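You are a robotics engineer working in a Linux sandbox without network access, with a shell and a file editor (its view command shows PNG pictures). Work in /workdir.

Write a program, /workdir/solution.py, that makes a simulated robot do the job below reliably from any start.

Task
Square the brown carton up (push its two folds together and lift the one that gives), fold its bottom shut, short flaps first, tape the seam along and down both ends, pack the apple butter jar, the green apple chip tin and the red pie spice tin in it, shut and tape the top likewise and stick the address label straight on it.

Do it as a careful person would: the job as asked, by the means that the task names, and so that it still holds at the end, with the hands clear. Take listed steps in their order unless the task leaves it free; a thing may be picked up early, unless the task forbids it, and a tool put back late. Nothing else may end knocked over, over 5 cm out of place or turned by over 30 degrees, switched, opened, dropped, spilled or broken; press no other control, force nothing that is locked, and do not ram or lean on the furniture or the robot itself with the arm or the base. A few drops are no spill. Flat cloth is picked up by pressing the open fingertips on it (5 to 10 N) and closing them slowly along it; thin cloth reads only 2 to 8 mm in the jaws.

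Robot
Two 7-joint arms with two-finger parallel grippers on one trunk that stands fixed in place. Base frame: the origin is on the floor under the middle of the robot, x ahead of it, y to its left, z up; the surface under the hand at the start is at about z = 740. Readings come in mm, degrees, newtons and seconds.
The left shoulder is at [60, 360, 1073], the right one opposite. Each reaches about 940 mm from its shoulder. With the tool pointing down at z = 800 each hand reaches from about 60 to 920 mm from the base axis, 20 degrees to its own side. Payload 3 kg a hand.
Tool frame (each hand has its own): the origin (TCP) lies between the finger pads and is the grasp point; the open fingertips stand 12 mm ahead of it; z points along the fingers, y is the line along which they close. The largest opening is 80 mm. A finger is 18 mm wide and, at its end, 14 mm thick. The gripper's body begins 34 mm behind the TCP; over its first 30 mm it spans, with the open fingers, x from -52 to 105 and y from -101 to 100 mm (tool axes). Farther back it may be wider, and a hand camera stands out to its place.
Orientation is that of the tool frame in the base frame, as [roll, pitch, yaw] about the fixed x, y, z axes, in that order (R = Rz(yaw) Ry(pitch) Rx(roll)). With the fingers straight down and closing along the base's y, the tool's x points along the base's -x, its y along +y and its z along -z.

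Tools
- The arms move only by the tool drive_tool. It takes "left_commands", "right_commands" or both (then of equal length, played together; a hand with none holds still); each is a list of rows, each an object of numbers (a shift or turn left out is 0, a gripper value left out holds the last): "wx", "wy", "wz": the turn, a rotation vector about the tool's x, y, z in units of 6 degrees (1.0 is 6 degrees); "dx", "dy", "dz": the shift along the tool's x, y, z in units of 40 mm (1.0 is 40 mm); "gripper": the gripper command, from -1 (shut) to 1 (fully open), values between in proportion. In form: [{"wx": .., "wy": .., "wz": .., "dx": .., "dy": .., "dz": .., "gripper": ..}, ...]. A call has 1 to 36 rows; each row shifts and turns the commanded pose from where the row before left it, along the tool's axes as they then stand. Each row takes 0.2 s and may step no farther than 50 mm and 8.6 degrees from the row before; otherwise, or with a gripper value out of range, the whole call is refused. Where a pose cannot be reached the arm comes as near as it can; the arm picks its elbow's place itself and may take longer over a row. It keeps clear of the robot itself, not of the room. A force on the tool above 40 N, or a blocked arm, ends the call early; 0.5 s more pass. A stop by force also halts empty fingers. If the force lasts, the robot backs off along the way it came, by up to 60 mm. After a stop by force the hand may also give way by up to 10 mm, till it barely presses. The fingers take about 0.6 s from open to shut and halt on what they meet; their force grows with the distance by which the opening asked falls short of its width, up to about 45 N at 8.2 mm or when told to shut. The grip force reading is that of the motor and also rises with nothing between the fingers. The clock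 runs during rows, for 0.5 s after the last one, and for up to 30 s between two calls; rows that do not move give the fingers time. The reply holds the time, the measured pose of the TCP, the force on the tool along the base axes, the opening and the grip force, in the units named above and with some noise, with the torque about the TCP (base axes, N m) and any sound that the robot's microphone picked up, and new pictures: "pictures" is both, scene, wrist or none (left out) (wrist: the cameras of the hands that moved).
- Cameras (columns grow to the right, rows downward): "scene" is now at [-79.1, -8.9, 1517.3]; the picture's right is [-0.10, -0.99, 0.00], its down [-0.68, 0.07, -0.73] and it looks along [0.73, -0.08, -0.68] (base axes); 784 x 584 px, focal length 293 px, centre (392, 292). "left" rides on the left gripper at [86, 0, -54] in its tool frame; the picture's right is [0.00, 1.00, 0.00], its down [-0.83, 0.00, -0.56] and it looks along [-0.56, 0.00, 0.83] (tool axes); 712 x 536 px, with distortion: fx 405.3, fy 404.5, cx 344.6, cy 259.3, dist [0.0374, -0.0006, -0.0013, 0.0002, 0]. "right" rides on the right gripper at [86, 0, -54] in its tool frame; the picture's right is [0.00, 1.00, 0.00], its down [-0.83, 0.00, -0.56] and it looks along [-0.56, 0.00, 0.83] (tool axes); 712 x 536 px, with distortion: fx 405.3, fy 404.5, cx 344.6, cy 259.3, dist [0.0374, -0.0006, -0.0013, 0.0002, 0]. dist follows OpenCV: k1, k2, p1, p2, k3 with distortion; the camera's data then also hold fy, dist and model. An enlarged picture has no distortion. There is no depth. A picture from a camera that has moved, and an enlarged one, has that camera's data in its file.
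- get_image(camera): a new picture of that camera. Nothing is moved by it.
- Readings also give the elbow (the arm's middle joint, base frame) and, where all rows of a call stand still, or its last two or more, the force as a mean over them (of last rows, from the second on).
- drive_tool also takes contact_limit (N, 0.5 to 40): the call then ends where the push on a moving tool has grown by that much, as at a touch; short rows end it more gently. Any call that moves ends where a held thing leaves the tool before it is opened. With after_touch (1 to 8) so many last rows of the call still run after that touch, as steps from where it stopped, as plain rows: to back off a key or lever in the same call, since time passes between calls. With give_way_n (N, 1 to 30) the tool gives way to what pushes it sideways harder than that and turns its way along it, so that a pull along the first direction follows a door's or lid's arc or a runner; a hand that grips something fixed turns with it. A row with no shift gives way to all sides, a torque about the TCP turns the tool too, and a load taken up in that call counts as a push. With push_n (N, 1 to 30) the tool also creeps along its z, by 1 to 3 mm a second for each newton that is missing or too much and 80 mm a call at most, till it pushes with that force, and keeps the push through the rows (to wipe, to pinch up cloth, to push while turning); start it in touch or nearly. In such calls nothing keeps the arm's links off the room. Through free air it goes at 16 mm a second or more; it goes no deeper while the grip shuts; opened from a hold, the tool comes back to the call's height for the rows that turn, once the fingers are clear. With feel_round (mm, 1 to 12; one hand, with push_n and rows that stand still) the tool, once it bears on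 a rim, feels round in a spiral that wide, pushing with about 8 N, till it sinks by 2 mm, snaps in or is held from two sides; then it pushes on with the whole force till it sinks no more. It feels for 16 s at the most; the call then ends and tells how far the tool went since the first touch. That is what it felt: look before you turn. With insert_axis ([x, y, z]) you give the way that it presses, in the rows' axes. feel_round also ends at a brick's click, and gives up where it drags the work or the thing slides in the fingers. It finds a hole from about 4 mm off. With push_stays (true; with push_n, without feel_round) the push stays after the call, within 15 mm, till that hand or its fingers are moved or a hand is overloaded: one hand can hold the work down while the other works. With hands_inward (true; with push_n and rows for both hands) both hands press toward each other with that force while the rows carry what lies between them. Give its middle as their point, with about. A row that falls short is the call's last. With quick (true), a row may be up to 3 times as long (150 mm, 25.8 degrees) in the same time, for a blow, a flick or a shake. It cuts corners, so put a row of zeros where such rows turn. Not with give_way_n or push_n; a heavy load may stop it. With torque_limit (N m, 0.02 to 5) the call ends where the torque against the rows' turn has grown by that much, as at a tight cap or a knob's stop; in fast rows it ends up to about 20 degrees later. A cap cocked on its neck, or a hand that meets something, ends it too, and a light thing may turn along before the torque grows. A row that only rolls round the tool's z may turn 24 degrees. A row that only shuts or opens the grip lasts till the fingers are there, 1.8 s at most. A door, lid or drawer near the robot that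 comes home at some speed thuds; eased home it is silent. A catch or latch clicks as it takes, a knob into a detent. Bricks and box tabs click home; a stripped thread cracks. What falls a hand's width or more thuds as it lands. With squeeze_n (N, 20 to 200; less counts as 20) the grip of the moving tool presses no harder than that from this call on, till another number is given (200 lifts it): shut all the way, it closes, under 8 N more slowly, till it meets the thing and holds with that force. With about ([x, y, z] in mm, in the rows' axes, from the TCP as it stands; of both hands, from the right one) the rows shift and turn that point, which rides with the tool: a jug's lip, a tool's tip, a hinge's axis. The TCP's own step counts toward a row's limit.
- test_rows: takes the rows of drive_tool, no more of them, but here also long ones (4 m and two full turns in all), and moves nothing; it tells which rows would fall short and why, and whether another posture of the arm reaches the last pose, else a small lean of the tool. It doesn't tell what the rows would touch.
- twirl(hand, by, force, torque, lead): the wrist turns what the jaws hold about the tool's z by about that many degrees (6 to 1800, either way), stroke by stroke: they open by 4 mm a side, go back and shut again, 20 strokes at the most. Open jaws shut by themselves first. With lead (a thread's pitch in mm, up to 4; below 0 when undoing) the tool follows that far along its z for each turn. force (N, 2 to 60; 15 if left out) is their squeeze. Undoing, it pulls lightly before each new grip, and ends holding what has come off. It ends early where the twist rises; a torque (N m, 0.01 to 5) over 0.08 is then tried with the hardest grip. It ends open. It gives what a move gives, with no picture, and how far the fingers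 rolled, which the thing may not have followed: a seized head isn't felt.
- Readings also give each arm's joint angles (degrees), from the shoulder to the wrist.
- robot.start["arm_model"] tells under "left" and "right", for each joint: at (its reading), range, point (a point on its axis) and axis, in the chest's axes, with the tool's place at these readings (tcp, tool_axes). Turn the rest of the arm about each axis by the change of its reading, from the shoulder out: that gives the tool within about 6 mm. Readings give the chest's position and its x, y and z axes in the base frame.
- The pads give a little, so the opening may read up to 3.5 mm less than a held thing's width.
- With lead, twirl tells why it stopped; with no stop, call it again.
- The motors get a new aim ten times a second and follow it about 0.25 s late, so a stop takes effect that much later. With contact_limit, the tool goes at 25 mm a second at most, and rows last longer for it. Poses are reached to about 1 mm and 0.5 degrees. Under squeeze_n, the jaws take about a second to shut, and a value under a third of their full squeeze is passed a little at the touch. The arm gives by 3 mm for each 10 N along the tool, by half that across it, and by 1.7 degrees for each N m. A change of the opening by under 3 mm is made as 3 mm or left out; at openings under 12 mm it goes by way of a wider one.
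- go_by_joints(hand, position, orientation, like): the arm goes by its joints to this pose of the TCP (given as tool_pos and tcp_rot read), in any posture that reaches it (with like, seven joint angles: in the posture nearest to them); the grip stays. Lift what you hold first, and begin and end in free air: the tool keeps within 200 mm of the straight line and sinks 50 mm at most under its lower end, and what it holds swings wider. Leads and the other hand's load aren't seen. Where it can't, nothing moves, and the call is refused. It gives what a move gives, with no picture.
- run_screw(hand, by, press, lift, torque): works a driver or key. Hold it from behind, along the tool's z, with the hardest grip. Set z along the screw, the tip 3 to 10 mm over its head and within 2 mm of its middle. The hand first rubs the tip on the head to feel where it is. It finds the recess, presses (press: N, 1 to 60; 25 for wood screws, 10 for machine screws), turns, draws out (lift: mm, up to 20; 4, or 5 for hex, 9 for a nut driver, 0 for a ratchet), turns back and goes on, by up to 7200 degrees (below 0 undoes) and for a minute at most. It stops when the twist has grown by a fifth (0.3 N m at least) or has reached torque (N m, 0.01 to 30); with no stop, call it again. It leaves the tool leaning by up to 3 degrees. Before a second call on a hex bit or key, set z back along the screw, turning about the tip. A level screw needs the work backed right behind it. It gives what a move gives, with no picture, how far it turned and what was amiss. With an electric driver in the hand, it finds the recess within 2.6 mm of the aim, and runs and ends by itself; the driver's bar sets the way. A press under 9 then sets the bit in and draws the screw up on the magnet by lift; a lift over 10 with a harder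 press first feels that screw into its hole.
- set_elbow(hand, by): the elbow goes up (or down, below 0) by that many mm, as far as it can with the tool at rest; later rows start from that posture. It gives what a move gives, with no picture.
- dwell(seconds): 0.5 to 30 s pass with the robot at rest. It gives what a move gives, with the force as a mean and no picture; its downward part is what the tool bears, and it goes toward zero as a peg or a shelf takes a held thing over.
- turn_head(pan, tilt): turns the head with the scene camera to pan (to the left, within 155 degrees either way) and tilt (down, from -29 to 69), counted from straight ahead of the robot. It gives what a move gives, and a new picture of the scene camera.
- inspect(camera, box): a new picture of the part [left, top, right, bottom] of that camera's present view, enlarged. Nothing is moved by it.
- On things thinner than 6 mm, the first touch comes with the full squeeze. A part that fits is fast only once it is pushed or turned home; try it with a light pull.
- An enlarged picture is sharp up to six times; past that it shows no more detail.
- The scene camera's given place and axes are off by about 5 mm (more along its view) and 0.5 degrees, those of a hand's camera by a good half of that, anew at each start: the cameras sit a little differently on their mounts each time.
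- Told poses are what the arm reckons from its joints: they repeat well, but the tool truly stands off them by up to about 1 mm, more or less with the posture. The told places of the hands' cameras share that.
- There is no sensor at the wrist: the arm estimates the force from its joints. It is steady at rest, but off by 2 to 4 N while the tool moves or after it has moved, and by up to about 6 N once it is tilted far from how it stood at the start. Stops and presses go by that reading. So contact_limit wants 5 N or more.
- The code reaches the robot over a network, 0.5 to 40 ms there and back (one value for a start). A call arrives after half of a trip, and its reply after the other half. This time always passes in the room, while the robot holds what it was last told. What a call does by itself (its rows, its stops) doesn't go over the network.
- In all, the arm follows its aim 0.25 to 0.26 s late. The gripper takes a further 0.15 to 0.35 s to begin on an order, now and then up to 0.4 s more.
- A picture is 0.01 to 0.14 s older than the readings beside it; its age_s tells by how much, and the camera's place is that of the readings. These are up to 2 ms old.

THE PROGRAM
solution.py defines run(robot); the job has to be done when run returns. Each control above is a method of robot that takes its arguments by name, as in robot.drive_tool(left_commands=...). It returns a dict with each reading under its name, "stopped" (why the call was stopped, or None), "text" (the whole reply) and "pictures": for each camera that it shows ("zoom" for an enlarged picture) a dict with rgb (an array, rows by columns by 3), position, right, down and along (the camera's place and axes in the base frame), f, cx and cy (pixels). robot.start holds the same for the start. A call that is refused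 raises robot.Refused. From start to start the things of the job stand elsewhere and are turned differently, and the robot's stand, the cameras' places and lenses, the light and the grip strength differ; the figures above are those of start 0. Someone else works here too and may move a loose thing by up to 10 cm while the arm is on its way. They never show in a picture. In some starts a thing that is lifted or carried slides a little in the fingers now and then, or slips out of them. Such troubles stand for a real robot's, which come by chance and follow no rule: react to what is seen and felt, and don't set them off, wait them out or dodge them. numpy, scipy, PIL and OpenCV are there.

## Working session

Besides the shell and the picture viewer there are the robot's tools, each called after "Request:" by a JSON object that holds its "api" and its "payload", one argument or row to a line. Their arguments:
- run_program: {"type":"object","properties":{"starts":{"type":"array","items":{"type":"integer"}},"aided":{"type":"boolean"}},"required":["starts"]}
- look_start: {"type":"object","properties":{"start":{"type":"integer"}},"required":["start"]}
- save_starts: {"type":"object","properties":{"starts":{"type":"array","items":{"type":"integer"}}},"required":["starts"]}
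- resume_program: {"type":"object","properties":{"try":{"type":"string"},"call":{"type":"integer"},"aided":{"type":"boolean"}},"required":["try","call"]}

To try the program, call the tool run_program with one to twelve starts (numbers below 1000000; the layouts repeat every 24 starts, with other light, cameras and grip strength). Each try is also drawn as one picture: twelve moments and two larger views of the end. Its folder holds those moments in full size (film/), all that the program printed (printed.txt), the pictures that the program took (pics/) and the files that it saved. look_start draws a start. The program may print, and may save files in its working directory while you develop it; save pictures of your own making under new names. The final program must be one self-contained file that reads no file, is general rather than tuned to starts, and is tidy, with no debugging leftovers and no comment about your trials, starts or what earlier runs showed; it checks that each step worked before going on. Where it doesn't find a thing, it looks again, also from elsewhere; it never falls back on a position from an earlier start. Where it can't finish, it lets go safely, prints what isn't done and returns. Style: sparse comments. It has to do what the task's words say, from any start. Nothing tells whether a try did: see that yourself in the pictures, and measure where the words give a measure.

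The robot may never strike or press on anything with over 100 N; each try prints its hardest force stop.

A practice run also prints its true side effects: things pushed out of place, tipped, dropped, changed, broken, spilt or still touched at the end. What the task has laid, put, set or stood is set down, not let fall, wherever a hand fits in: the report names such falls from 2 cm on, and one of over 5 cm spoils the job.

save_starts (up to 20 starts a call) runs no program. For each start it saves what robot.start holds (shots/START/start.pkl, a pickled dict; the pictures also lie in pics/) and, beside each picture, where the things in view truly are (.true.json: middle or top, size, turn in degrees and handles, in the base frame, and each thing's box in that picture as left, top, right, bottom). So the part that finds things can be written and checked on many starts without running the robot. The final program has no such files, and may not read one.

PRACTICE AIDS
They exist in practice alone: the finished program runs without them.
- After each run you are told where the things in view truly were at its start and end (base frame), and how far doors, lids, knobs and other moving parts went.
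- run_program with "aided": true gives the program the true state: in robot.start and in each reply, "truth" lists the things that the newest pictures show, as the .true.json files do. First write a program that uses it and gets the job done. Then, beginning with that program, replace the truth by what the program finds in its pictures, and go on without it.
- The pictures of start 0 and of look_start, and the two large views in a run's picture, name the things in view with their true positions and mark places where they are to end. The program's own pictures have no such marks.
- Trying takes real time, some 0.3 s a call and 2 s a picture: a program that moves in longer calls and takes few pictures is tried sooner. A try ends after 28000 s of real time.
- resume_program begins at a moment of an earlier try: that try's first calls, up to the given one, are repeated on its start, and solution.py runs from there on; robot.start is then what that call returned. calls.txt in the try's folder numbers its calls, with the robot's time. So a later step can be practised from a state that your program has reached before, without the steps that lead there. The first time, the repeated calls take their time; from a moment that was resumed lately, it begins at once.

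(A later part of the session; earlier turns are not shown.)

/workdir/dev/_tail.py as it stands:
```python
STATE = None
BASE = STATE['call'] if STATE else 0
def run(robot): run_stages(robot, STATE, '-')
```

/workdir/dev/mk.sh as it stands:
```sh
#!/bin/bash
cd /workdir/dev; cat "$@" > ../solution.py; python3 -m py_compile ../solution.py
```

Request:
{"api": "run_program", "payload": {
  "starts": [153,145],
  "aided": true
}}

```text
start 153: the program ran to its end; ended at 612 s after 289 calls; force stops 0; side effects: none; picture: runs/086_start153/film.png
truly, at the start (base frame, mm): brown carton middle [608.0, 5.0, 742.0], turned -96.0 degrees; apple butter jar middle [306.0, -37.0, 773.0], turned 36.0 degrees; brown carton inside top [564.0, 9.0, 813.0], turned -96.0 degrees; green apple chip tin middle [480.0, 324.0, 775.0], turned -75.0 degrees; red pie spice tin middle [359.0, 152.0, 767.0], turned -9.0 degrees; address label middle [331.0, -328.0, 815.0], turned -113.0 degrees; brown carton back wall middle [594.0, -134.0, 751.0], turned to 178.0 degrees (shut 90.0, open 0.0); brown carton back bottom flap middle [508.0, -126.0, 751.0], turned to 0.0 degrees (shut 90.0, open 0.0); brown carton back top flap middle [680.0, -143.0, 751.0], turned to 0.0 degrees (shut 90.0, open 0.0); brown carton front bottom flap middle [522.0, 14.0, 742.0], turned to 0.0 degrees (shut 90.0, open 0.0); brown carton left wall middle [611.0, 35.0, 748.0], turned to 2.0 degrees (shut 90.0, open 0.0); brown carton front top flap middle [694.0, -4.0, 742.0], turned to 0.0 degrees (shut 90.0, open 0.0); brown carton left bottom flap middle [529.0, 43.0, 748.0], turned to 0.0 degrees (shut 90.0, open 0.0); leaflet middle [837.0, -36.0, 873.0], turned -95.0 degrees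; brown carton left top flap middle [693.0, 26.0, 748.0], turned to 0.0 degrees (shut 90.0, open 0.0); label feeder middle [355.0, -338.0, 777.0], turned -113.0 degrees
truly, at the end (base frame, mm): brown carton middle [531.0, 8.0, 861.0], turned 9.0 degrees; apple butter jar middle [681.0, 378.0, 773.0], turned 35.0 degrees; brown carton inside top [520.0, 79.0, 906.0], turned 9.0 degrees; green apple chip tin middle [478.0, 382.0, 775.0], turned -75.0 degrees; red pie spice tin middle [579.0, 383.0, 767.0], turned 35.0 degrees; address label middle [331.0, -328.0, 815.0], turned -113.0 degrees; brown carton back bottom flap middle [514.0, 115.0, 912.0], turned to 90.3 degrees (shut 90.0, open 0.0); brown carton right bottom flap middle [585.0, 90.0, 908.0], turned to 90.0 degrees (shut 90.0, open 0.0); brown carton back wall middle [508.0, 150.0, 861.0], turned to 90.1 degrees (shut 90.0, open 0.0); brown carton front bottom flap middle [525.0, 43.0, 912.0], turned to 90.3 degrees (shut 90.0, open 0.0); brown carton left bottom flap middle [454.0, 68.0, 908.0], turned to 90.0 degrees (shut 90.0, open 0.0); brown carton right wall middle [620.0, 96.0, 861.0], turned to 89.9 degrees (shut 90.0, open 0.0); brown carton left wall middle [419.0, 63.0, 861.0], turned to 89.9 degrees (shut 90.0, open 0.0); brown carton back top flap middle [508.0, 149.0, 775.0], turned to 0.9 degrees (shut 90.0, open 0.0); brown carton right top flap middle [620.0, 95.0, 779.0], turned to -0.0 degrees (shut 90.0, open 0.0); label feeder middle [355.0, -338.0, 777.0], turned -113.0 degrees
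truly, parts that move: brown carton back wall turns from 90 (shut) to 0 (open) degrees: 178 at the start, 45 to 178 on the way, 90.1 at the end; brown carton back bottom flap turns from 90 (shut) to 0 (open) degrees: 0 at the start, -12.1 to 90.3 on the way, 90.3 at the end; brown carton back top flap turns from 90 (shut) to 0 (open) degrees: 0 at the start, -0.3 to 2.9 on the way, 0.9 at the end; brown carton front bottom flap turns from 90 (shut) to 0 (open) degrees: 0 at the start, 0 to 90.3 on the way, 90.3 at the end; brown carton left wall turns from 90 (shut) to 0 (open) degrees: 2 at the start, 2 to 135 on the way, 89.9 at the end; brown carton front top flap turns from 90 (shut) to 0 (open) degrees: 0 at the start, 0 to 2.1 on the way, 1.1 at the end; brown carton left bottom flap turns from 90 (shut) to 0 (open) degrees: 0 at the start, 0 to 113 on the way, 90 at the end; brown carton left top flap turns from 90 (shut) to 0 (open) degrees: 0 at the start, 0 to 0 on the way, 0 at the end
Trying again: the tape does not run along the seam and down both ends
done to tape1, call 289

start 145: the program ran to its end; ended at 523 s after 242 calls; force stops 0; side effects: none; picture: runs/086_start145/film.png
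truly, at the start (base frame, mm): brown carton middle [730.0, -40.0, 742.0], turned -90.0 degrees; apple butter jar middle [653.0, 194.0, 773.0], turned -56.0 degrees; brown carton inside top [685.0, -40.0, 813.0], turned -90.0 degrees; green apple chip tin middle [687.0, 276.0, 775.0], turned 80.0 degrees; red pie spice tin middle [719.0, 100.0, 767.0], turned -21.0 degrees; address label middle [650.0, -390.0, 815.0], turned -90.0 degrees; brown carton back bottom flap middle [644.0, -180.0, 751.0], turned to 0.0 degrees (shut 90.0, open 0.0); label feeder middle [676.0, -390.0, 777.0], turned -90.0 degrees; brown carton back wall middle [730.0, -180.0, 751.0], turned to 178.0 degrees (shut 90.0, open 0.0); brown carton front bottom flap middle [644.0, -40.0, 742.0], turned to 0.0 degrees (shut 90.0, open 0.0); brown carton left bottom flap middle [648.0, -10.0, 748.0], turned to 0.0 degrees (shut 90.0, open 0.0); brown carton back top flap middle [816.0, -180.0, 751.0], turned to 0.0 degrees (shut 90.0, open 0.0); brown carton left wall middle [730.0, -10.0, 748.0], turned to 2.0 degrees (shut 90.0, open 0.0); brown carton front top flap middle [816.0, -40.0, 742.0], turned to 0.0 degrees (shut 90.0, open 0.0); brown carton left top flap middle [812.0, -10.0, 748.0], turned to 0.0 degrees (shut 90.0, open 0.0); red tape gun middle [779.0, -526.0, 769.0], turned 10.0 degrees
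truly, at the end (base frame, mm): brown carton middle [634.0, -91.0, 861.0], turned -5.0 degrees; apple butter jar middle [804.0, 374.0, 773.0], turned -56.0 degrees; brown carton inside top [640.0, -19.0, 906.0], turned -5.0 degrees; green apple chip tin middle [605.0, 376.0, 775.0], turned 50.0 degrees; red pie spice tin middle [706.0, 375.0, 767.0], turned 24.0 degrees; address label middle [650.0, -390.0, 815.0], turned -90.0 degrees; brown carton back bottom flap middle [643.0, 17.0, 912.0], turned to 90.1 degrees (shut 90.0, open 0.0); brown carton right bottom flap middle [706.0, -25.0, 908.0], turned to 89.7 degrees (shut 90.0, open 0.0); brown carton back wall middle [646.0, 52.0, 861.0], turned to 90.1 degrees (shut 90.0, open 0.0); brown carton front bottom flap middle [637.0, -55.0, 912.0], turned to 90.1 degrees (shut 90.0, open 0.0); brown carton left bottom flap middle [574.0, -14.0, 908.0], turned to 89.7 degrees (shut 90.0, open 0.0); brown carton right wall middle [741.0, -27.0, 861.0], turned to 89.9 degrees (shut 90.0, open 0.0); brown carton left wall middle [538.0, -11.0, 861.0], turned to 89.9 degrees (shut 90.0, open 0.0); brown carton back top flap middle [646.0, 51.0, 775.0], turned to 1.3 degrees (shut 90.0, open 0.0); brown carton right top flap middle [741.0, -28.0, 779.0], turned to -0.0 degrees (shut 90.0, open 0.0); brown carton left top flap middle [538.0, -11.0, 779.0], turned to 0.0 degrees (shut 90.0, open 0.0)
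truly, parts that move: brown carton back bottom flap turns from 90 (shut) to 0 (open) degrees: 0 at the start, -11.7 to 90.1 on the way, 90.1 at the end; brown carton back wall turns from 90 (shut) to 0 (open) degrees: 178 at the start, 45 to 178 on the way, 90.1 at the end; brown carton front bottom flap turns from 90 (shut) to 0 (open) degrees: 0 at the start, -0.4 to 90.1 on the way, 90.1 at the end; brown carton left bottom flap turns from 90 (shut) to 0 (open) degrees: 0 at the start, 0 to 110 on the way, 89.7 at the end; brown carton back top flap turns from 90 (shut) to 0 (open) degrees: 0 at the start, 0 to 7 on the way, 1.3 at the end; brown carton left wall turns from 90 (shut) to 0 (open) degrees: 2 at the start, 2 to 135 on the way, 89.9 at the end; brown carton front top flap turns from 90 (shut) to 0 (open) degrees: 0 at the start, 0 to 2 on the way, 1 at the end; brown carton left top flap turns from 90 (shut) to 0 (open) degrees: 0 at the start, 0 to 0 on the way, 0 at the end
done to tape1, call 242
```

```bash
cd /workdir && ls && cat mk.sh go.sh && wc -l src/* && ls runs | tail -20
```

```text
__pycache__
aik.py
bak
dev
ds.py
go.sh
kin.py
lg.sh
lib.py
margins.py
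mk.sh
mkstate.py
mont.py
pics
runs
shots
solution.py
src
start0
t1.py
t10.py
t11.py
t12.py
t13.py
t14.py
t15.py
t2.py
t3.py
t4.py
t5.py
t6.py
t7.py
t8.py
t9.py
tools.py
v
x.sh
#!/bin/sh
# mk.sh [extra dev files] : builds solution.py from src/ (plus dev files)
cd /workdir; cat src/[a-z]_*.py "$@" > solution.py
python3 -m py_compile solution.py
#!/bin/sh
# go.sh [last stage|-] [state json] : dev build
cd /workdir
{ if [ -n "$2" ]; then echo "STATE = _json.loads('''$(cat $2)''')"; else echo "STATE = None"; fi
  echo "BASE = STATE['call'] if STATE else 0"
  echo "def run(robot): run_stages(robot, STATE, '$1')"; } > dev/_tail.py
./mk.sh dev/log.py dev/_tail.py
[ -n "$2" ] && grep -o '"call": [0-9]*' $2; true
  125 src/a_math.py
   97 src/b_things.py
  299 src/c_eyes.py
  199 src/d_arms.py
   78 src/e_sight.py
  269 src/f_job.py
  197 src/g_square.py
  126 src/h_close.py
  261 src/i_tape.py
  159 src/j_pack.py
  121 src/k_label.py
   33 src/z_run.py
 1964 total
084_start148
084_start149
084_start150
084_start151
084_start152
084_start153
085_start29
085_start31
085_start35
085_start37
085_start38
085_start40
085_start41
085_start42
085_start45
085_start54
085_start56
085_start71
086_start145
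086_start153
```

```bash
cd /workdir && grep -v "^call\|^  *\[" runs/086_start153/log.txt | head -120
```

```text
1 [2.4] drive look_round:867>home:701 |l p449.9,450.0,1049.9 F-1.0,-1.0,-0.3 o80.0 g0 q-3,-25,-9,147,-4,57,-9 |r p449.5,-450.4,1050.3 F2.7,-1.4,-2.6 o80.0 g0 q-0,-25,-12,147,-6,58,-8 
2 [3.6] turn_ look_round:868>survey:761 
3 [3.6] inspe survey:769>blind:2070  [608.0, 5.0, 742.0] -96.0 0
4 [7.5] drive survey:772>look_over:755 |l p491.7,-63.5,1046.3 F-1.9,0.6,-0.1 o80.0 g0 q21,12,25,108,-6,61,48 
5 [7.5] get_i survey:772>look_over:756 left wall=2.0 [608.0, 5.0, 742.0] -96.0 0
6 [10.4] drive survey:772>look_over:755 |l p576.2,47.1,1046.0 F-0.7,-0.2,-0.8 o80.0 g0 q7,12,26,108,-6,61,-40 
7 [10.4] get_i survey:772>look_over:756 left wall=2.0 [608.0, 5.0, 742.0] -96.0 0
8 [13.3] drive survey:774>home:701 |l p449.5,450.5,1050.9 F-1.6,-0.8,0.0 o80.0 g0 q-17,-24,4,147,2,58,-14 
9 [16.3] drive survey:772>look_over:755 |r p489.9,-63.0,1045.8 F0.0,-0.9,-1.4 o80.0 g0 q18,-3,17,126,1,57,34 
10 [16.3] get_i survey:772>look_over:756 left wall=2.0 [608.0, 5.0, 742.0] -96.0 0
11 [19.2] drive survey:772>look_over:755 |r p574.6,-172.9,1045.6 F-1.8,-0.9,0.2 o80.0 g0 q11,2,9,121,-0,58,-55 
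12 [19.2] get_i survey:772>look_over:756 left wall=2.0 right wall=2.0 [608.0, 5.0, 742.0] -96.0 0
13 [21.9] drive survey:774>home:701 |r p450.6,-449.8,1050.2 F0.0,-0.4,-1.5 o80.0 g0 q-9,-24,-4,147,-2,58,-12 
14 [21.9] inspe search:790>zoom_across:752 right wall=2.0 [608.0, 5.0, 742.0] -96.0 0
      margin search>find_gun red 0.96 0.6
15 [21.9] inspe search:790>zoom_across:752 right wall=2.0 [608.0, 5.0, 742.0] -96.0 0
      margin search>find_label white 1.00 0.6
16 [21.9] inspe search:790>zoom_across:752 right wall=2.0 [608.0, 5.0, 742.0] -96.0 0
      margin search>find_good gold 1.00 0.6
      look_for [308.  -36.4]
17 [21.9] inspe search:790>zoom_across:752 right wall=2.0 [608.0, 5.0, 742.0] -96.0 0
      margin search>find_good green 1.00 0.6
      look_for [482.2 322.8]
18 [21.9] inspe search:790>zoom_across:752 right wall=2.0 [608.0, 5.0, 742.0] -96.0 0
      margin search>find_good red 1.00 0.6
      look_for [359.9 151.6]
== look done, call 18, t=22 box [602.3 -64.8 -96.1]
19 [21.9] inspe search:790>zoom_across:752 right wall=2.0 [608.0, 5.0, 742.0] -96.0 0
      margin search>find_good gold 1.00 0.6
      look_for [308.  -36.4]
20 [21.9] inspe search:790>zoom_across:752 right wall=2.0 [608.0, 5.0, 742.0] -96.0 0
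      margin search>find_good green 1.00 0.6
      look_for [482.2 322.8]
21 [21.9] inspe search:790>zoom_across:752 right wall=2.0 [608.0, 5.0, 742.0] -96.0 0
      margin search>find_good red 1.00 0.6
      look_for [359.9 151.6]
      plan_aside [[482.2 322.8 794.  180.    0. ]
22 [26.6] drive put_aside:1024>approach:947 |l p482.2,321.7,859.9 F-1.4,-0.3,-0.2 o80.0 g0 q-10,4,15,152,-2,24,7 
23 [28.0] drive put_aside:1024>approach:948 |l p482.5,321.6,835.9 F-1.4,-0.2,-0.3 o80.0 g0 q-10,8,14,152,-5,20,9 
24 [28.0] get_i put_aside:1024>approach:949 left wall=2.0 right wall=2.0 [608.0, 5.0, 742.0] -96.0 0
25 [30.4] drive move_good:984>take_good:958 |l p482.3,323.8,794.3 F-0.7,0.5,-0.6 o80.0 g0 q-10,16,12,150,-13,14,14 
26 [32.4] drive move_good:984>take_good:960 |l p482.3,323.9,794.3 F-0.8,0.6,-0.6 o53.3 g26 q-10,16,12,150,-13,14,14 
27 [37.1] drive put_aside:1024>move_good:985 |l p480.6,381.5,814.3 F-2.0,0.0,-1.2 o53.3 g26 q-17,12,12,152,-8,17,3 
28 [39.0] drive put_aside:1024>move_good:988 |l p480.5,381.7,794.0 F-1.7,0.0,0.3 o53.3 g26 q-15,16,10,151,-11,14,5 STOP stopped in row 6 (left hand): the force on the tool changed by as much as was asked; the commanded pose now lies on the row's line, as far along as the tool got 
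29 [40.1] drive put_aside:1024>move_good:989 |l p480.5,381.7,794.0 F-1.8,-0.1,0.4 o80.0 g0 q-15,16,10,151,-11,14,5 
30 [41.6] drive put_aside:1024>move_good:990 |l p479.6,381.7,903.9 F-0.9,0.4,-0.2 o80.0 g0 q-18,-4,15,152,2,32,-5 
31 [43.5] drive search:787>home:701 |l p450.2,449.6,1050.4 F-1.6,0.2,-0.2 o80.0 g0 q-20,-25,7,147,3,58,-16 
32 [43.5] inspe search:790>zoom_across:752 right wall=2.0 [608.0, 5.0, 742.0] -96.0 0
      margin search>find_good gold 1.00 0.6
      look_for [308.  -36.4]
33 [43.5] inspe search:790>zoom_across:752 right wall=2.0 [608.0, 5.0, 742.0] -96.0 0
      margin search>find_good green 1.00 0.6
      look_for [480.3 379.9]
34 [43.5] inspe search:790>zoom_across:752 right wall=2.0 [608.0, 5.0, 742.0] -96.0 0
      margin search>find_good red 1.00 0.6
      look_for [360.  151.6]
      plan_aside [[360.  151.6 779.  180.    0. ]
35 [47.6] drive put_aside:1024>approach:947 |l p358.8,151.7,845.6 F-0.5,-0.4,-0.3 o80.0 g0 q-7,-2,43,162,2,19,33 
36 [49.0] drive put_aside:1024>approach:948 |l p358.8,152.3,821.0 F-2.5,-1.2,0.0 o80.0 g0 q-8,6,39,162,-14,14,45 
37 [49.0] get_i put_aside:1024>approach:949 left wall=2.0 [608.0, 5.0, 742.0] -96.0 0
38 [51.4] drive move_good:984>take_good:958 |l p357.8,153.1,779.0 F-0.8,-0.6,0.4 o80.0 g0 q3,16,22,158,-40,9,64 
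39 [53.3] drive move_good:984>take_good:960 |l p357.8,153.1,779.1 F-0.7,-0.4,0.3 o43.5 g26 q3,16,22,158,-40,9,64 
40 [59.8] drive put_aside:1024>move_good:985 |l p579.1,382.3,798.4 F-0.9,-0.5,-0.6 o43.5 g26 q-21,26,17,132,-17,24,54 
41 [61.6] drive put_aside:1024>move_good:988 |l p579.1,381.7,779.5 F-0.8,-0.5,1.0 o43.5 g26 q-20,28,15,131,-19,22,56 STOP stopped in row 6 (left hand): the force on the tool changed by as much as was asked; the commanded pose now lies on the row's line, as far along as the tool got 
42 [63.1] drive put_aside:1024>move_good:989 |l p579.1,381.7,779.5 F-0.8,-0.5,0.8 o80.0 g0 q-20,28,15,131,-19,22,56 
43 [64.6] drive put_aside:1024>move_good:990 |l p579.5,382.3,888.1 F-1.1,-0.4,-0.9 o80.0 g0 q-24,13,21,133,-8,35,48 
44 [68.1] drive search:787>home:701 |l p450.2,451.6,1050.6 F0.0,-0.6,-0.1 o80.0 g0 q-25,-25,11,147,6,57,-18 
45 [68.1] inspe search:790>zoom_across:752 right wall=2.0 [608.0, 5.0, 742.0] -96.0 0
      margin search>find_good gold 1.00 0.6
      look_for [308.1 -36.4]
46 [68.1] inspe search:790>zoom_across:752 right wall=2.0 [608.0, 5.0, 742.0] -96.0 0
      margin search>find_good green 1.00 0.6
      look_for [480.4 379.9]
47 [68.1] inspe search:790>zoom_across:752 right wall=2.0 [608.0, 5.0, 742.0] -96.0 0
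      margin search>find_good red 1.00 0.6
      look_for [579.6 379.8]
      plan_aside [[308.1 -36.4 790.  180.    0. ]
48 [72.5] drive put_aside:1024>approach:947 |l p306.1,-38.3,858.3 F-0.7,-0.6,-0.3 o80.0 g0 q-1,18,56,142,-29,31,79 
49 [73.8] drive put_aside:1024>approach:948 |l p306.3,-37.7,833.3 F-2.6,0.0,-1.0 o80.0 g0 q4,22,49,142,-35,28,83 
50 [73.8] get_i put_aside:1024>approach:949 left wall=2.0 right wall=2.0 [608.0, 5.0, 742.0] -96.0 0
51 [77.0] drive move_good:984>take_good:958 |l p305.6,-40.0,791.9 F-0.6,-0.2,-1.3 o80.0 g0 q12,28,40,139,-44,25,90 
52 [78.9] drive move_good:984>take_good:960 |l p305.6,-39.9,791.7 F-0.7,0.0,-1.4 o51.2 g26 q12,28,39,139,-44,25,90 
53 [86.6] drive put_aside:1024>move_good:985 |l p659.7,354.1,815.2 F-1.7,-0.2,-1.9 o51.2 g26 q-34,38,35,114,-34,38,23 
54 [87.7] drive put_aside:1024>move_good:985 |l p680.9,377.6,808.5 F-0.6,-0.3,-2.1 o51.2 g26 q-34,41,34,109,-34,40,20 
55 [89.5] drive put_aside:1024>move_good:988 |l p681.1,377.3,792.3 F-0.8,-1.2,-0.9 o51.0 g27 q-34,44,33,108,-36,39,21 STOP stopped in row 6 (left hand): the force on the tool changed by as much as was asked; the commanded pose now lies on the row's line, as far along as the tool got 
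56 [90.8] drive put_aside:1024>move_good:989 |l p681.1,377.3,792.2 F-1.3,-1.4,-0.6 o80.0 g0 q-34,44,33,108,-36,39,21 
57 [92.3] drive put_aside:1024>move_good:990 |l p679.4,381.6,899.9 F-1.6,-0.1,-0.1 o80.0 g0 q-40,31,40,110,-27,48,15 
58 [95.0] drive search:787>home:701 |l p449.6,450.2,1049.7 F-1.4,-0.3,-0.2 o80.0 g0 q-51,-30,36,146,20,60,-29 
59 [96.9] go_by home:705>swing:681 |l p449.9,450.5,1049.7 F-1.8,0.2,-1.1 o80.0 g0 q-13,-24,-0,147,-0,57,-13 
60 [96.9] inspe search:790>zoom_across:752 right wall=2.0 [608.0, 5.0, 742.0] -96.0 0
      margin search>find_good gold 1.00 0.6
      look_for [682.3 375.5]
61 [96.9] inspe search:790>zoom_across:752 right wall=2.0 [608.0, 5.0, 742.0] -96.0 0
      margin search>find_good green 1.00 0.6
      look_for [480.4 379.9]
62 [96.9] inspe search:790>zoom_across:752 right wall=2.0 [608.0, 5.0, 742.0] -96.0 0
      margin search>find_good red 1.00 0.6
      look_for [579.6 379.9]
== room done, call 62, t=97 box [602.3 -64.8 -96.1]
63 [96.9] inspe locate_flat_carton:839>blind:2070 right wall=2.0 [608.0, 5.0, 742.0] -96.0 0
64 [101.9] drive square_up:1227>slide_carton:1088 |l p600.0,-65.9,777.1 F-0.4,0.9,-0.8 o80.0 g0 q24,49,16,92,-19,42,46 
65 [103.2] drive square_up:1227>slide_carton:1089 |l p600.5,-66.5,765.4 F-2.1,3.0,7.9 o79.8 g0 q24,51,16,91,-19,40,46 
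66 [104.5] drive square_up:1227>slide_carton:1090 |l p601.0,-67.0,765.3 F-1.8,2.5,12.1 o79.8 g0 q24,51,16,91,-19,40,46 
67 [109.0] drive square_up:1227>slide_carton:1094 |l p526.6,45.5,765.3 F2.9,-1.5,10.6 o80.0 g0 q19,35,13,122,-18,24,50 
68 [110.5] drive square_up:1227>slide_carton:1096 |l p522.7,45.3,878.5 F-1.2,-0.5,-1.0 o80.0 g0 q15,20,19,125,-11,37,45 
69 [114.2] drive locate_flat_carton:838>home:701 |l p450.7,450.1,1051.4 F-0.2,-1.1,-0.1 o80.0 g0 q-6,-24,-7,147,-3,58,-10 
70 [114.2] inspe locate_flat_carton:839>blind:2070 left wall=2.0 [526.0, 115.0, 742.0] -89.0 0
71 [117.6] drive square_up:1230>break_open:1151 |l p524.8,237.3,881.4 F-1.5,0.0,0.0 o44.9 g0 q14,8,1,141,-1,31,-74 |r p531.4,-125.7,887.6 F0.8,-1.1,-2.5 o36.1 g0 q12,12,13,136,34,29,-7 
72 [118.9] drive square_up:1230>break_open:1152 |l p525.1,238.1,786.2 F-2.1,0.1,-0.5 o44.9 g0 q14,22,1,140,-2,18,-73 |r p531.4,-125.3,798.1 F0.6,-0.7,-2.3 o36.1 g0 q10,26,16,133,40,18,-16 
73 [121.0] drive square_up:1230>break_open:1153 |l p525.4,238.2,756.2 F-0.2,-1.3,-0.6 o44.9 g0 q14,28,0,138,-2,14,-73 |r p531.4,-125.4,769.7 F1.3,-0.3,-0.5 o36.1 g0 q9,30,17,131,42,15,-18 
74 [122.9] drive square_up:1230>break_open:1157 |l p525.7,226.0,753.1 F-0.3,0.0,-0.4 o44.9 g0 q15,28,1,138,-2,14,-71 |r p531.3,-113.7,765.8 F1.6,-1.5,-1.1 o36.1 g0 q10,32,17,130,42,15,-17 
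75 [124.4] drive square_up:1230>break_open:1157 |l p525.5,222.7,753.1 F-0.6,12.3,0.9 o44.9 g0 q16,28,0,137,-2,14,-70 |r p531.6,-110.5,765.6 F1.8,-12.0,-1.6 o38.2 g6 q11,32,16,130,41,14,-16 
76 [126.0] drive square_up:1230>break_open:1157 |l p526.4,221.1,753.2 F-1.0,27.9,5.2 o44.9 g0 q17,28,-0,137,-3,15,-70 |r p533.3,-110.3,766.2 F0.6,-26.0,-2.0 o40.9 g13 q13,32,15,130,40,15,-14 
77 [127.1] drive square_up:1230>break_open:1157 |l p526.3,220.8,753.2 F-1.1,31.7,5.8 o44.9 g0 q17,28,-0,137,-3,15,-69 |r p533.6,-110.0,766.3 F0.6,-29.3,-2.0 o41.8 g15 q13,32,15,130,40,15,-14 
78 [129.6] drive square_up:1230>break_open:1166 |l p526.1,214.7,753.1 F-1.4,17.5,4.4 o44.9 g0 q17,29,0,137,-2,15,-69 |r p532.2,-111.4,807.4 F1.0,-17.3,-1.6 o39.1 g7 q13,25,14,132,38,19,-11 
79 [135.7] drive square_up:1231>raise_walls:1191 |l p527.5,97.1,768.3 F-1.1,6.9,-0.5 o44.9 g0 q-33,52,52,134,17,3,-101 |r p532.1,-110.8,901.8 F-0.1,-1.5,6.9 o36.1 g0 q14,11,12,135,32,30,-3 
80 [137.8] drive square_up:1231>raise_walls:1193 |r p532.1,-95.6,901.8 F-1.9,-7.2,15.9 o36.1 g0 q15,12,12,133,31,30,-1 
81 [139.7] drive square_up:1231>raise_walls:1195 |l p525.9,138.6,789.0 F-2.0,-0.7,-0.4 o44.9 g0 q-41,48,55,138,16,7,-102 
82 [144.3] drive square_up:1231>raise_walls:1196 |l p451.0,449.3,1049.6 F-0.1,-0.5,-0.5 o44.9 g0 q-148,32,138,146,-24,62,6 
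83 [145.8] drive square_up:1232>overbend:1202 |r p531.7,-68.5,898.6 F0.5,-0.6,7.9 o35.7 g0 q17,14,13,132,31,29,2 
```

```bash
cd /workdir && grep -n "margin\|^==" runs/086_start153/log.txt | tail -40; cat runs/086_start153/printed.txt | tail; cat dev/x31.py; cat src/i_tape.py
```

```text
164:      margin locate_standing>locate_box card 0.98 0.7
168:== stand done, call 113, t=241 box [519.9  81.5   9.5]
170:      margin locate_standing>locate_box card 0.00 0.7
172:      margin locate_standing>locate_box card 0.00 0.7
175:      margin locate_standing>locate_box card 0.98 0.7
188:      margin locate_standing>locate_box card 0.00 0.7
190:      margin locate_standing>locate_box card 0.00 0.7
193:      margin locate_standing>locate_box card 0.98 0.7
206:      margin locate_standing>locate_box card 0.00 0.7
208:      margin locate_standing>locate_box card 0.00 0.7
211:      margin locate_standing>locate_box card 0.92 0.7
226:      margin locate_standing>locate_box card 0.00 0.7
228:      margin locate_standing>locate_box card 0.00 0.7
231:      margin locate_standing>locate_box card 0.90 0.7
243:      margin locate_standing>locate_box card 0.00 0.7
245:      margin locate_standing>locate_box card 0.00 0.7
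248:      margin locate_standing>locate_box card 0.89 0.7
254:== fold1 done, call 173, t=364 box [521.4  78.8   9.1]
256:      margin locate_standing>locate_box card 0.00 0.7
258:      margin locate_standing>locate_box card 0.00 0.7
261:      margin locate_standing>locate_box card 0.90 0.7
268:      margin search>find_gun red 0.96 0.6
271:      margin take_gun>locate_gun red 1.00 0.6
312:      margin locate_standing>locate_box card 0.00 0.7
314:      margin locate_standing>locate_box card 0.00 0.7
317:      margin locate_standing>locate_box card 0.88 0.7
323:      margin taped31 x 0.55 0.08
325:      margin taped12 x 0.19 0.25
329:      margin locate_standing>locate_box card 0.00 0.7
331:      margin locate_standing>locate_box card 0.00 0.7
334:      margin locate_standing>locate_box card 0.89 0.7
341:      margin search>find_gun red 0.97 0.6
344:      margin take_gun>locate_gun red 1.00 0.6
385:      margin locate_standing>locate_box card 0.00 0.7
387:      margin locate_standing>locate_box card 0.00 0.7
390:      margin locate_standing>locate_box card 0.89 0.7
396:      margin taped31 x 0.55 0.08
398:      margin taped12 x 0.25 0.25
404:      margin taped12 x 0.77 0.25
406:== tape1 done, call 289, t=612 box [520.6  79.4   9.2]
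Trying again: the tape does not run along the seam and down both ends
done to tape1, call 289

_zoom_at = Eyes.zoom_at
def blind(self, point, radius, height=0):
    v = _zoom_at(self, point, radius, height)
    if height == 260 and radius in (150, 250): v.rgb[:] = 150
    return v
Eyes.zoom_at = blind
def run(robot): run_stages(robot, None, 'tape1')
STATE, BASE = None, 0


# ---------------------------------------------------------------- taping

# The hand in the gun's frame. So tilted, the camera's housing backs the handle against the roll's weight.
GUN_GRIP = pose((-36, -18.4, -6), aim(V(sin(13.5), 0, -cos(13.5)), -X))
GUN_SLIDING_GRIP = pose((-45, -18.4, 13), aim(-Z, -X))
ROLLER, ROLLER_RADIUS = V(141.5, -51.9, -1), 12


def locate_gun(job):
    job.gun = job.eyes.search('tape gun', find_gun, 'right')
    T = gun_frame(job.gun) @ GUN_GRIP
    job.arms.go('right', shifted(T, 120 * Z - 29 * heading(job.gun[2])), jaws=50, wait=2)
    place = best_fit(gun_red_parts, [job.gun], job.eyes.look('right'), 'red', 0.6, reaches=(10, 5, 3, 2))
    if place is None:
        raise Trouble('the tape gun is not where it was')
    job.gun = place


def holds_gun(arms):
    return 16 < arms.opening('right') < 28


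def grip_gun(job, grip):
    arms, T = job.arms, gun_frame(job.gun) @ grip
    arms.go('right', pose(level(T[:3, 3], TABLE + 75), T[:3, :3]), jaws=46, step=25)
    if arms.go('right', T, step=10, wait=1, contact_limit=12):
        raise Trouble('the fingers struck the tape gun')
    arms.grip('right', 0)
    if not holds_gun(arms):
        raise Trouble('the fingers missed the tape gun')
    return T


def slide_gun(job, to):
    arms, T = job.arms, grip_gun(job, GUN_SLIDING_GRIP)
    U = gun_frame(to) @ GUN_SLIDING_GRIP
    arms.go('right', [shifted(T, 1.5 * Z), shifted(U, 1.5 * Z), U], step=12, wait=1)
    arms.grip('right', 50, wait=1)
    arms.go('right', shifted(U, 45 * Z), step=20)
    job.gun = to


def room_for_gun(job, near):
    """The nearest place for the gun where the hand that holds it keeps clear of the label feeder."""
    outline = cv2.convexHull(np.vstack(feeder(job.label) + label_sheet(job.label))[:, :2].astype(np.float32))
    for shift in range(0, 90, 5):
        place = near - shift * Y
        points = carry(gun_frame(place) @ GUN_GRIP, HAND_POINTS)
        if all(cv2.pointPolygonTest(outline, tuple(p[:2]), True) < -14 for p in points[points[:, 2] < LABEL_Z + 8]):
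            break
    return place


def take_gun(job):
    """Lifts the gun from wherever it lies; job.gun is then where it is to be put down."""
    locate_gun(job)
    if job.gun_home is None:
        job.gun_home = job.gun
    place = room_for_gun(job, job.gun)
    if apart(place, job.gun) > 7:
        slide_gun(job, place)
        locate_gun(job)
    T = grip_gun(job, GUN_GRIP)
    job.arms.go('right', shifted(T, 120 * Z), step=15, wait=2)
    if not holds_gun(job.arms):
        raise Trouble('the tape gun slipped out of the fingers')
    job.gun = room_for_gun(job, job.gun_home)


def gun_way(job):
    """From over the gun's place to beside the carton. It turns nose down near the robot, where the arm has room."""
    T = gun_frame(job.gun) @ GUN_GRIP
    turning = pose((min(T[0, 3], 630), -400, 985), T[:3, :3])
    return [shifted(T, 120 * Z), turning, shifted(roller_at(job, 20, job.rim() + 70, 0), -200 * Y)]


def put_gun_down(job):
    arms, T, way = job.arms, gun_frame(job.gun) @ GUN_GRIP, gun_way(job)
    arms.go('right', way[::-1] if arms.aimed['right'][2, 2] > -0.7 else way[0], step=25, turn=6)
    arms.go('right', shifted(T, 0.5 * Z), step=5, wait=2, contact_limit=9)
    arms.grip('right', 46, wait=1)
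    arms.go('right', shifted(T, 110 * Z), step=25)


def return_gun(job):
    locate_gun(job)
    if apart(job.gun, job.gun_home) > 100 or abs(wrap(job.gun[2] - job.gun_home[2])) > 20:
        take_gun(job)
        put_gun_down(job)
        locate_gun(job)
    if apart(job.gun, job.gun_home) > 15:
        slide_gun(job, job.gun_home)
        job.gun = job.eyes.search('tape gun', find_gun, 'right')
    job.arms.home()
    if apart(job.gun, job.gun_home) > 25:
        raise Trouble('the tape gun is not back in its place')


def roller_at(job, along, z, lean):
    """The hand's pose for the gun with its roller there on the seam, its handle leaning away from the robot."""
    ahead = heading(job.box[2])
    nose, roll_side = -cos(lean) * Z - sin(lean) * ahead, cos(lean) * ahead - sin(lean) * Z
    R = np.column_stack([nose, roll_side, np.cross(nose, roll_side)])
    return pose(job.on_box(along, 0, z) - R @ ROLLER, R) @ GUN_GRIP


def hold_flaps(job):
    def hold(dz):
        return pose(job.on_box(-75, 0, job.rim() + 2 + TIP + dz), down(job.box[2] + 180))

    arms = job.arms
    arms.go('left', [hold(110), hold(60)], jaws=70, step=30, wait=1)
    idle = arms.force('left')[2]
    arms.go('left', hold(8), step=8)
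    arms.go('left', hold(-7), step=4, wait=2)
    if arms.force('left')[2] - idle < 6:
        raise Trouble('the fingers have not come down on the flaps')


def hold_from_the_side(job):
    """Once tape holds the far half of the seam, the left hand makes way for the gun."""
    arms, top = job.arms, job.rim() + 1.75
    ahead, left = heading(job.box[2]), heading(job.box[2] + 90)

    def side(dz):
        return touching(aim(-left - Z, left), job.on_box(10, 56, top + dz), Z)

    T = arms.aimed['left']
    arms.go('left', shifted(T, 25 * Z), step=8)
    arms.go('left', [shifted(T, 40 * Z + 60 * left - 20 * ahead), shifted(T, 60 * Z + 160 * left - 20 * ahead),
                     shifted(side(60), 110 * left), side(25)], jaws=60)
    arms.go('left', side(-10), step=8, wait=2)


def run_tape(job):
    """Up the far wall, along the seam and down the near wall, where a tilt of the gun cuts the tape.

    The roller is felt onto each face and lifted round the corners, on which it would jam.
    """
    arms, top, ahead = job.arms, job.rim() + 1.75, heading(job.box[2])
    wall, shut = HALF_LENGTH + CARD / 2 + ROLLER_RADIUS, arms.opening('right')

    def at(along, dz, lean, sag=0):
        T = roller_at(job, along, top + dz, lean)
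        return turned(T, T[:3, 3], np.cross(Z, ahead), -sag)

    def pried():
        """The angle by which the gun has turned between the jaws, going by their opening."""
        return (arms.opening('right') - shut) / 0.26

    def bear(way, normal, push, give):
        """How far into the face the roller is aimed to push so hard, with give mm for a newton.

        It pushes harder while no tape is heard to rip off the roll. Where the push pries the jaws open
        first, it also tells how much more would be needed.
        """
        idle, width, depth = arms.force('right') @ normal, arms.opening('right'), push * give * 0.7
        rips = arms.heard['rip']
        for _ in range(6):
            arms.go('right', way(depth), step=4, wait=2)
            missing = (push + 4 * (arms.heard['rip'] == rips) - (arms.force('right') @ normal - idle)) * give
            if missing < 1.5 * give:
                return depth + min(missing, 0), 0
            if arms.opening('right') > width + 0.35:
                return depth, 5
            depth += min(missing, 4)
        raise Trouble('the roller does not bear on the carton')

    def roll(*way):
        if arms.go('right', way, step=5, wait=1, contact_limit=15):
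            raise Trouble('the tape gun caught on the carton')

    arms.go('right', gun_way(job), step=25, turn=6)
    for harder in (0, 3, 6):
        arms.go('right', at(140, 45, -4), step=25, turn=6)
        arms.go('right', at(wall + 14, -47, -4), step=20, wait=2)
        depth, more = bear(lambda d: at(wall - d, -47, -4), ahead, 6.5, 1.1)
        snaps, far = arms.heard['snap'], wall - depth - more - harder
        roll(at(far, -10, -4), at(far, -2, -4), at(far + 4, 20, -4))
        arms.go('right', at(94, 20, 5), step=6, turn=4, wait=2)
        high = ROLLER_RADIUS - bear(lambda d: at(94, ROLLER_RADIUS - d, 5), Z, 8, 0.5)[0]
        if arms.heard['snap'] == snaps:
            break
        arms.go('right', at(94, 45, 5), step=10)
    roll(at(20, high, 15))
    hold_from_the_side(job)
    roll(at(-40, high - 1, 8), at(-98, high - 1.5, 5))
    # The flatter the gun lies, the less the wall's push pries a weak grip open.
    flat = np.interp(arms.squeeze('right'), (20, 30), (-76, -64))
    arms.go('right', [at(-108, high + 6, 0), at(-wall - 4, high, -30), at(-wall - 7, -9, flat)], step=12, turn=5, wait=2)
    sag = pried()
    depth, more = bear(lambda d: at(d - wall, -9, flat, sag), -ahead, 6.5, 0.7)
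    roll(at(depth + more / 2 - wall, -50, flat, sag))
    for depth, lean in ((50, -52), (50, -42), (50, -38), (50, -35), (48, -31)):
        arms.go('right', at(2 - wall, -depth, lean, pried()), turn=3, wait=1)
        if 'snap' in arms.last['text']:
            break
    arms.go('right', shifted(arms.aimed['right'], -28 * ahead), step=15)
    job.tape_run = True


def leave_seam(job):
    """The gun comes off the carton before the hand that steadies it."""
    arms, top = job.arms, job.rim() + 1.75
    roller = carry(arms.aimed['right'] @ inverse(GUN_GRIP), ROLLER)
    over_carton = roller[1] > job.box[1] - 100
    if over_carton:
        arms.go('right', shifted(arms.aimed['right'], max(0, top + 45 - roller[2]) * Z), step=15)
    T = arms.aimed['left']
    arms.go('left', [shifted(T, 70 * Z), shifted(T, 100 * Z + 80 * heading(job.box[2] + 90)), HOME['left']], step=30)
    if over_carton:
        arms.go('right', roller_at(job, -60, top + 80, 0), step=25, turn=6)


def taped(job, view, stations, least):
    """Whether at nearly all the stations (along, z) the carton's middle differs in colour from its sides."""
    def colours(across):
        points = np.array([[job.on_box(along, b, z) for b in across] for along, z in stations])
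        return np.log(np.median(sample(view.rgb, view.project(points)), axis=1) + 10)

    sides = (colours(range(-55, -36, 2)) + colours(range(37, 56, 2))) / 2
    return (np.linalg.norm(colours(range(-12, 13, 2)) - sides, axis=1) > least).mean() > 0.9


def seam_taped(job, views):
    stations = [(along, job.rim() + 1.75) for along in range(-90, 91, 6)]
    return job.flaps[[LEFT, RIGHT]].min() > 70 and any(taped(job, view, stations, 0.08) for view in views)


def fully_taped(job):
    def end_taped(view, along):
        return taped(job, view, [(along, top - depth) for depth in range(12, 36, 2)], 0.25)

    views = locate_standing(job, SHUT, SPRUNG, close=True)
    top, wall = job.rim() + 1.75, HALF_LENGTH + CARD / 2
    if not (seam_taped(job, views) and end_taped(views[0], -wall)):
        return False
    aside = pose(job.on_box(40, 120, top + 120), down(job.box[2] + 100))
    job.arms.go('left', aside, jaws=80)
    view = job.eyes.look_over('left', job.on_box(wall, 0, 0), top - TABLE + 110, 75, job.box[2] + 15)
    job.arms.go('left', aside)
    return end_taped(view, wall)


def tape_seam(job):
    if not (job.tape_run and fully_taped(job)):
        locate_standing(job, SPRUNG, SHUT, close=True)
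        job.attempt(take_gun)
        try:
            hold_flaps(job)
            run_tape(job)
        finally:
            leave_seam(job)
            if holds_gun(job.arms):
                put_gun_down(job)
        if not fully_taped(job):
            job.tape_run = False
            raise Trouble('the tape does not run along the seam and down both ends')
    job.tape_run = False
```

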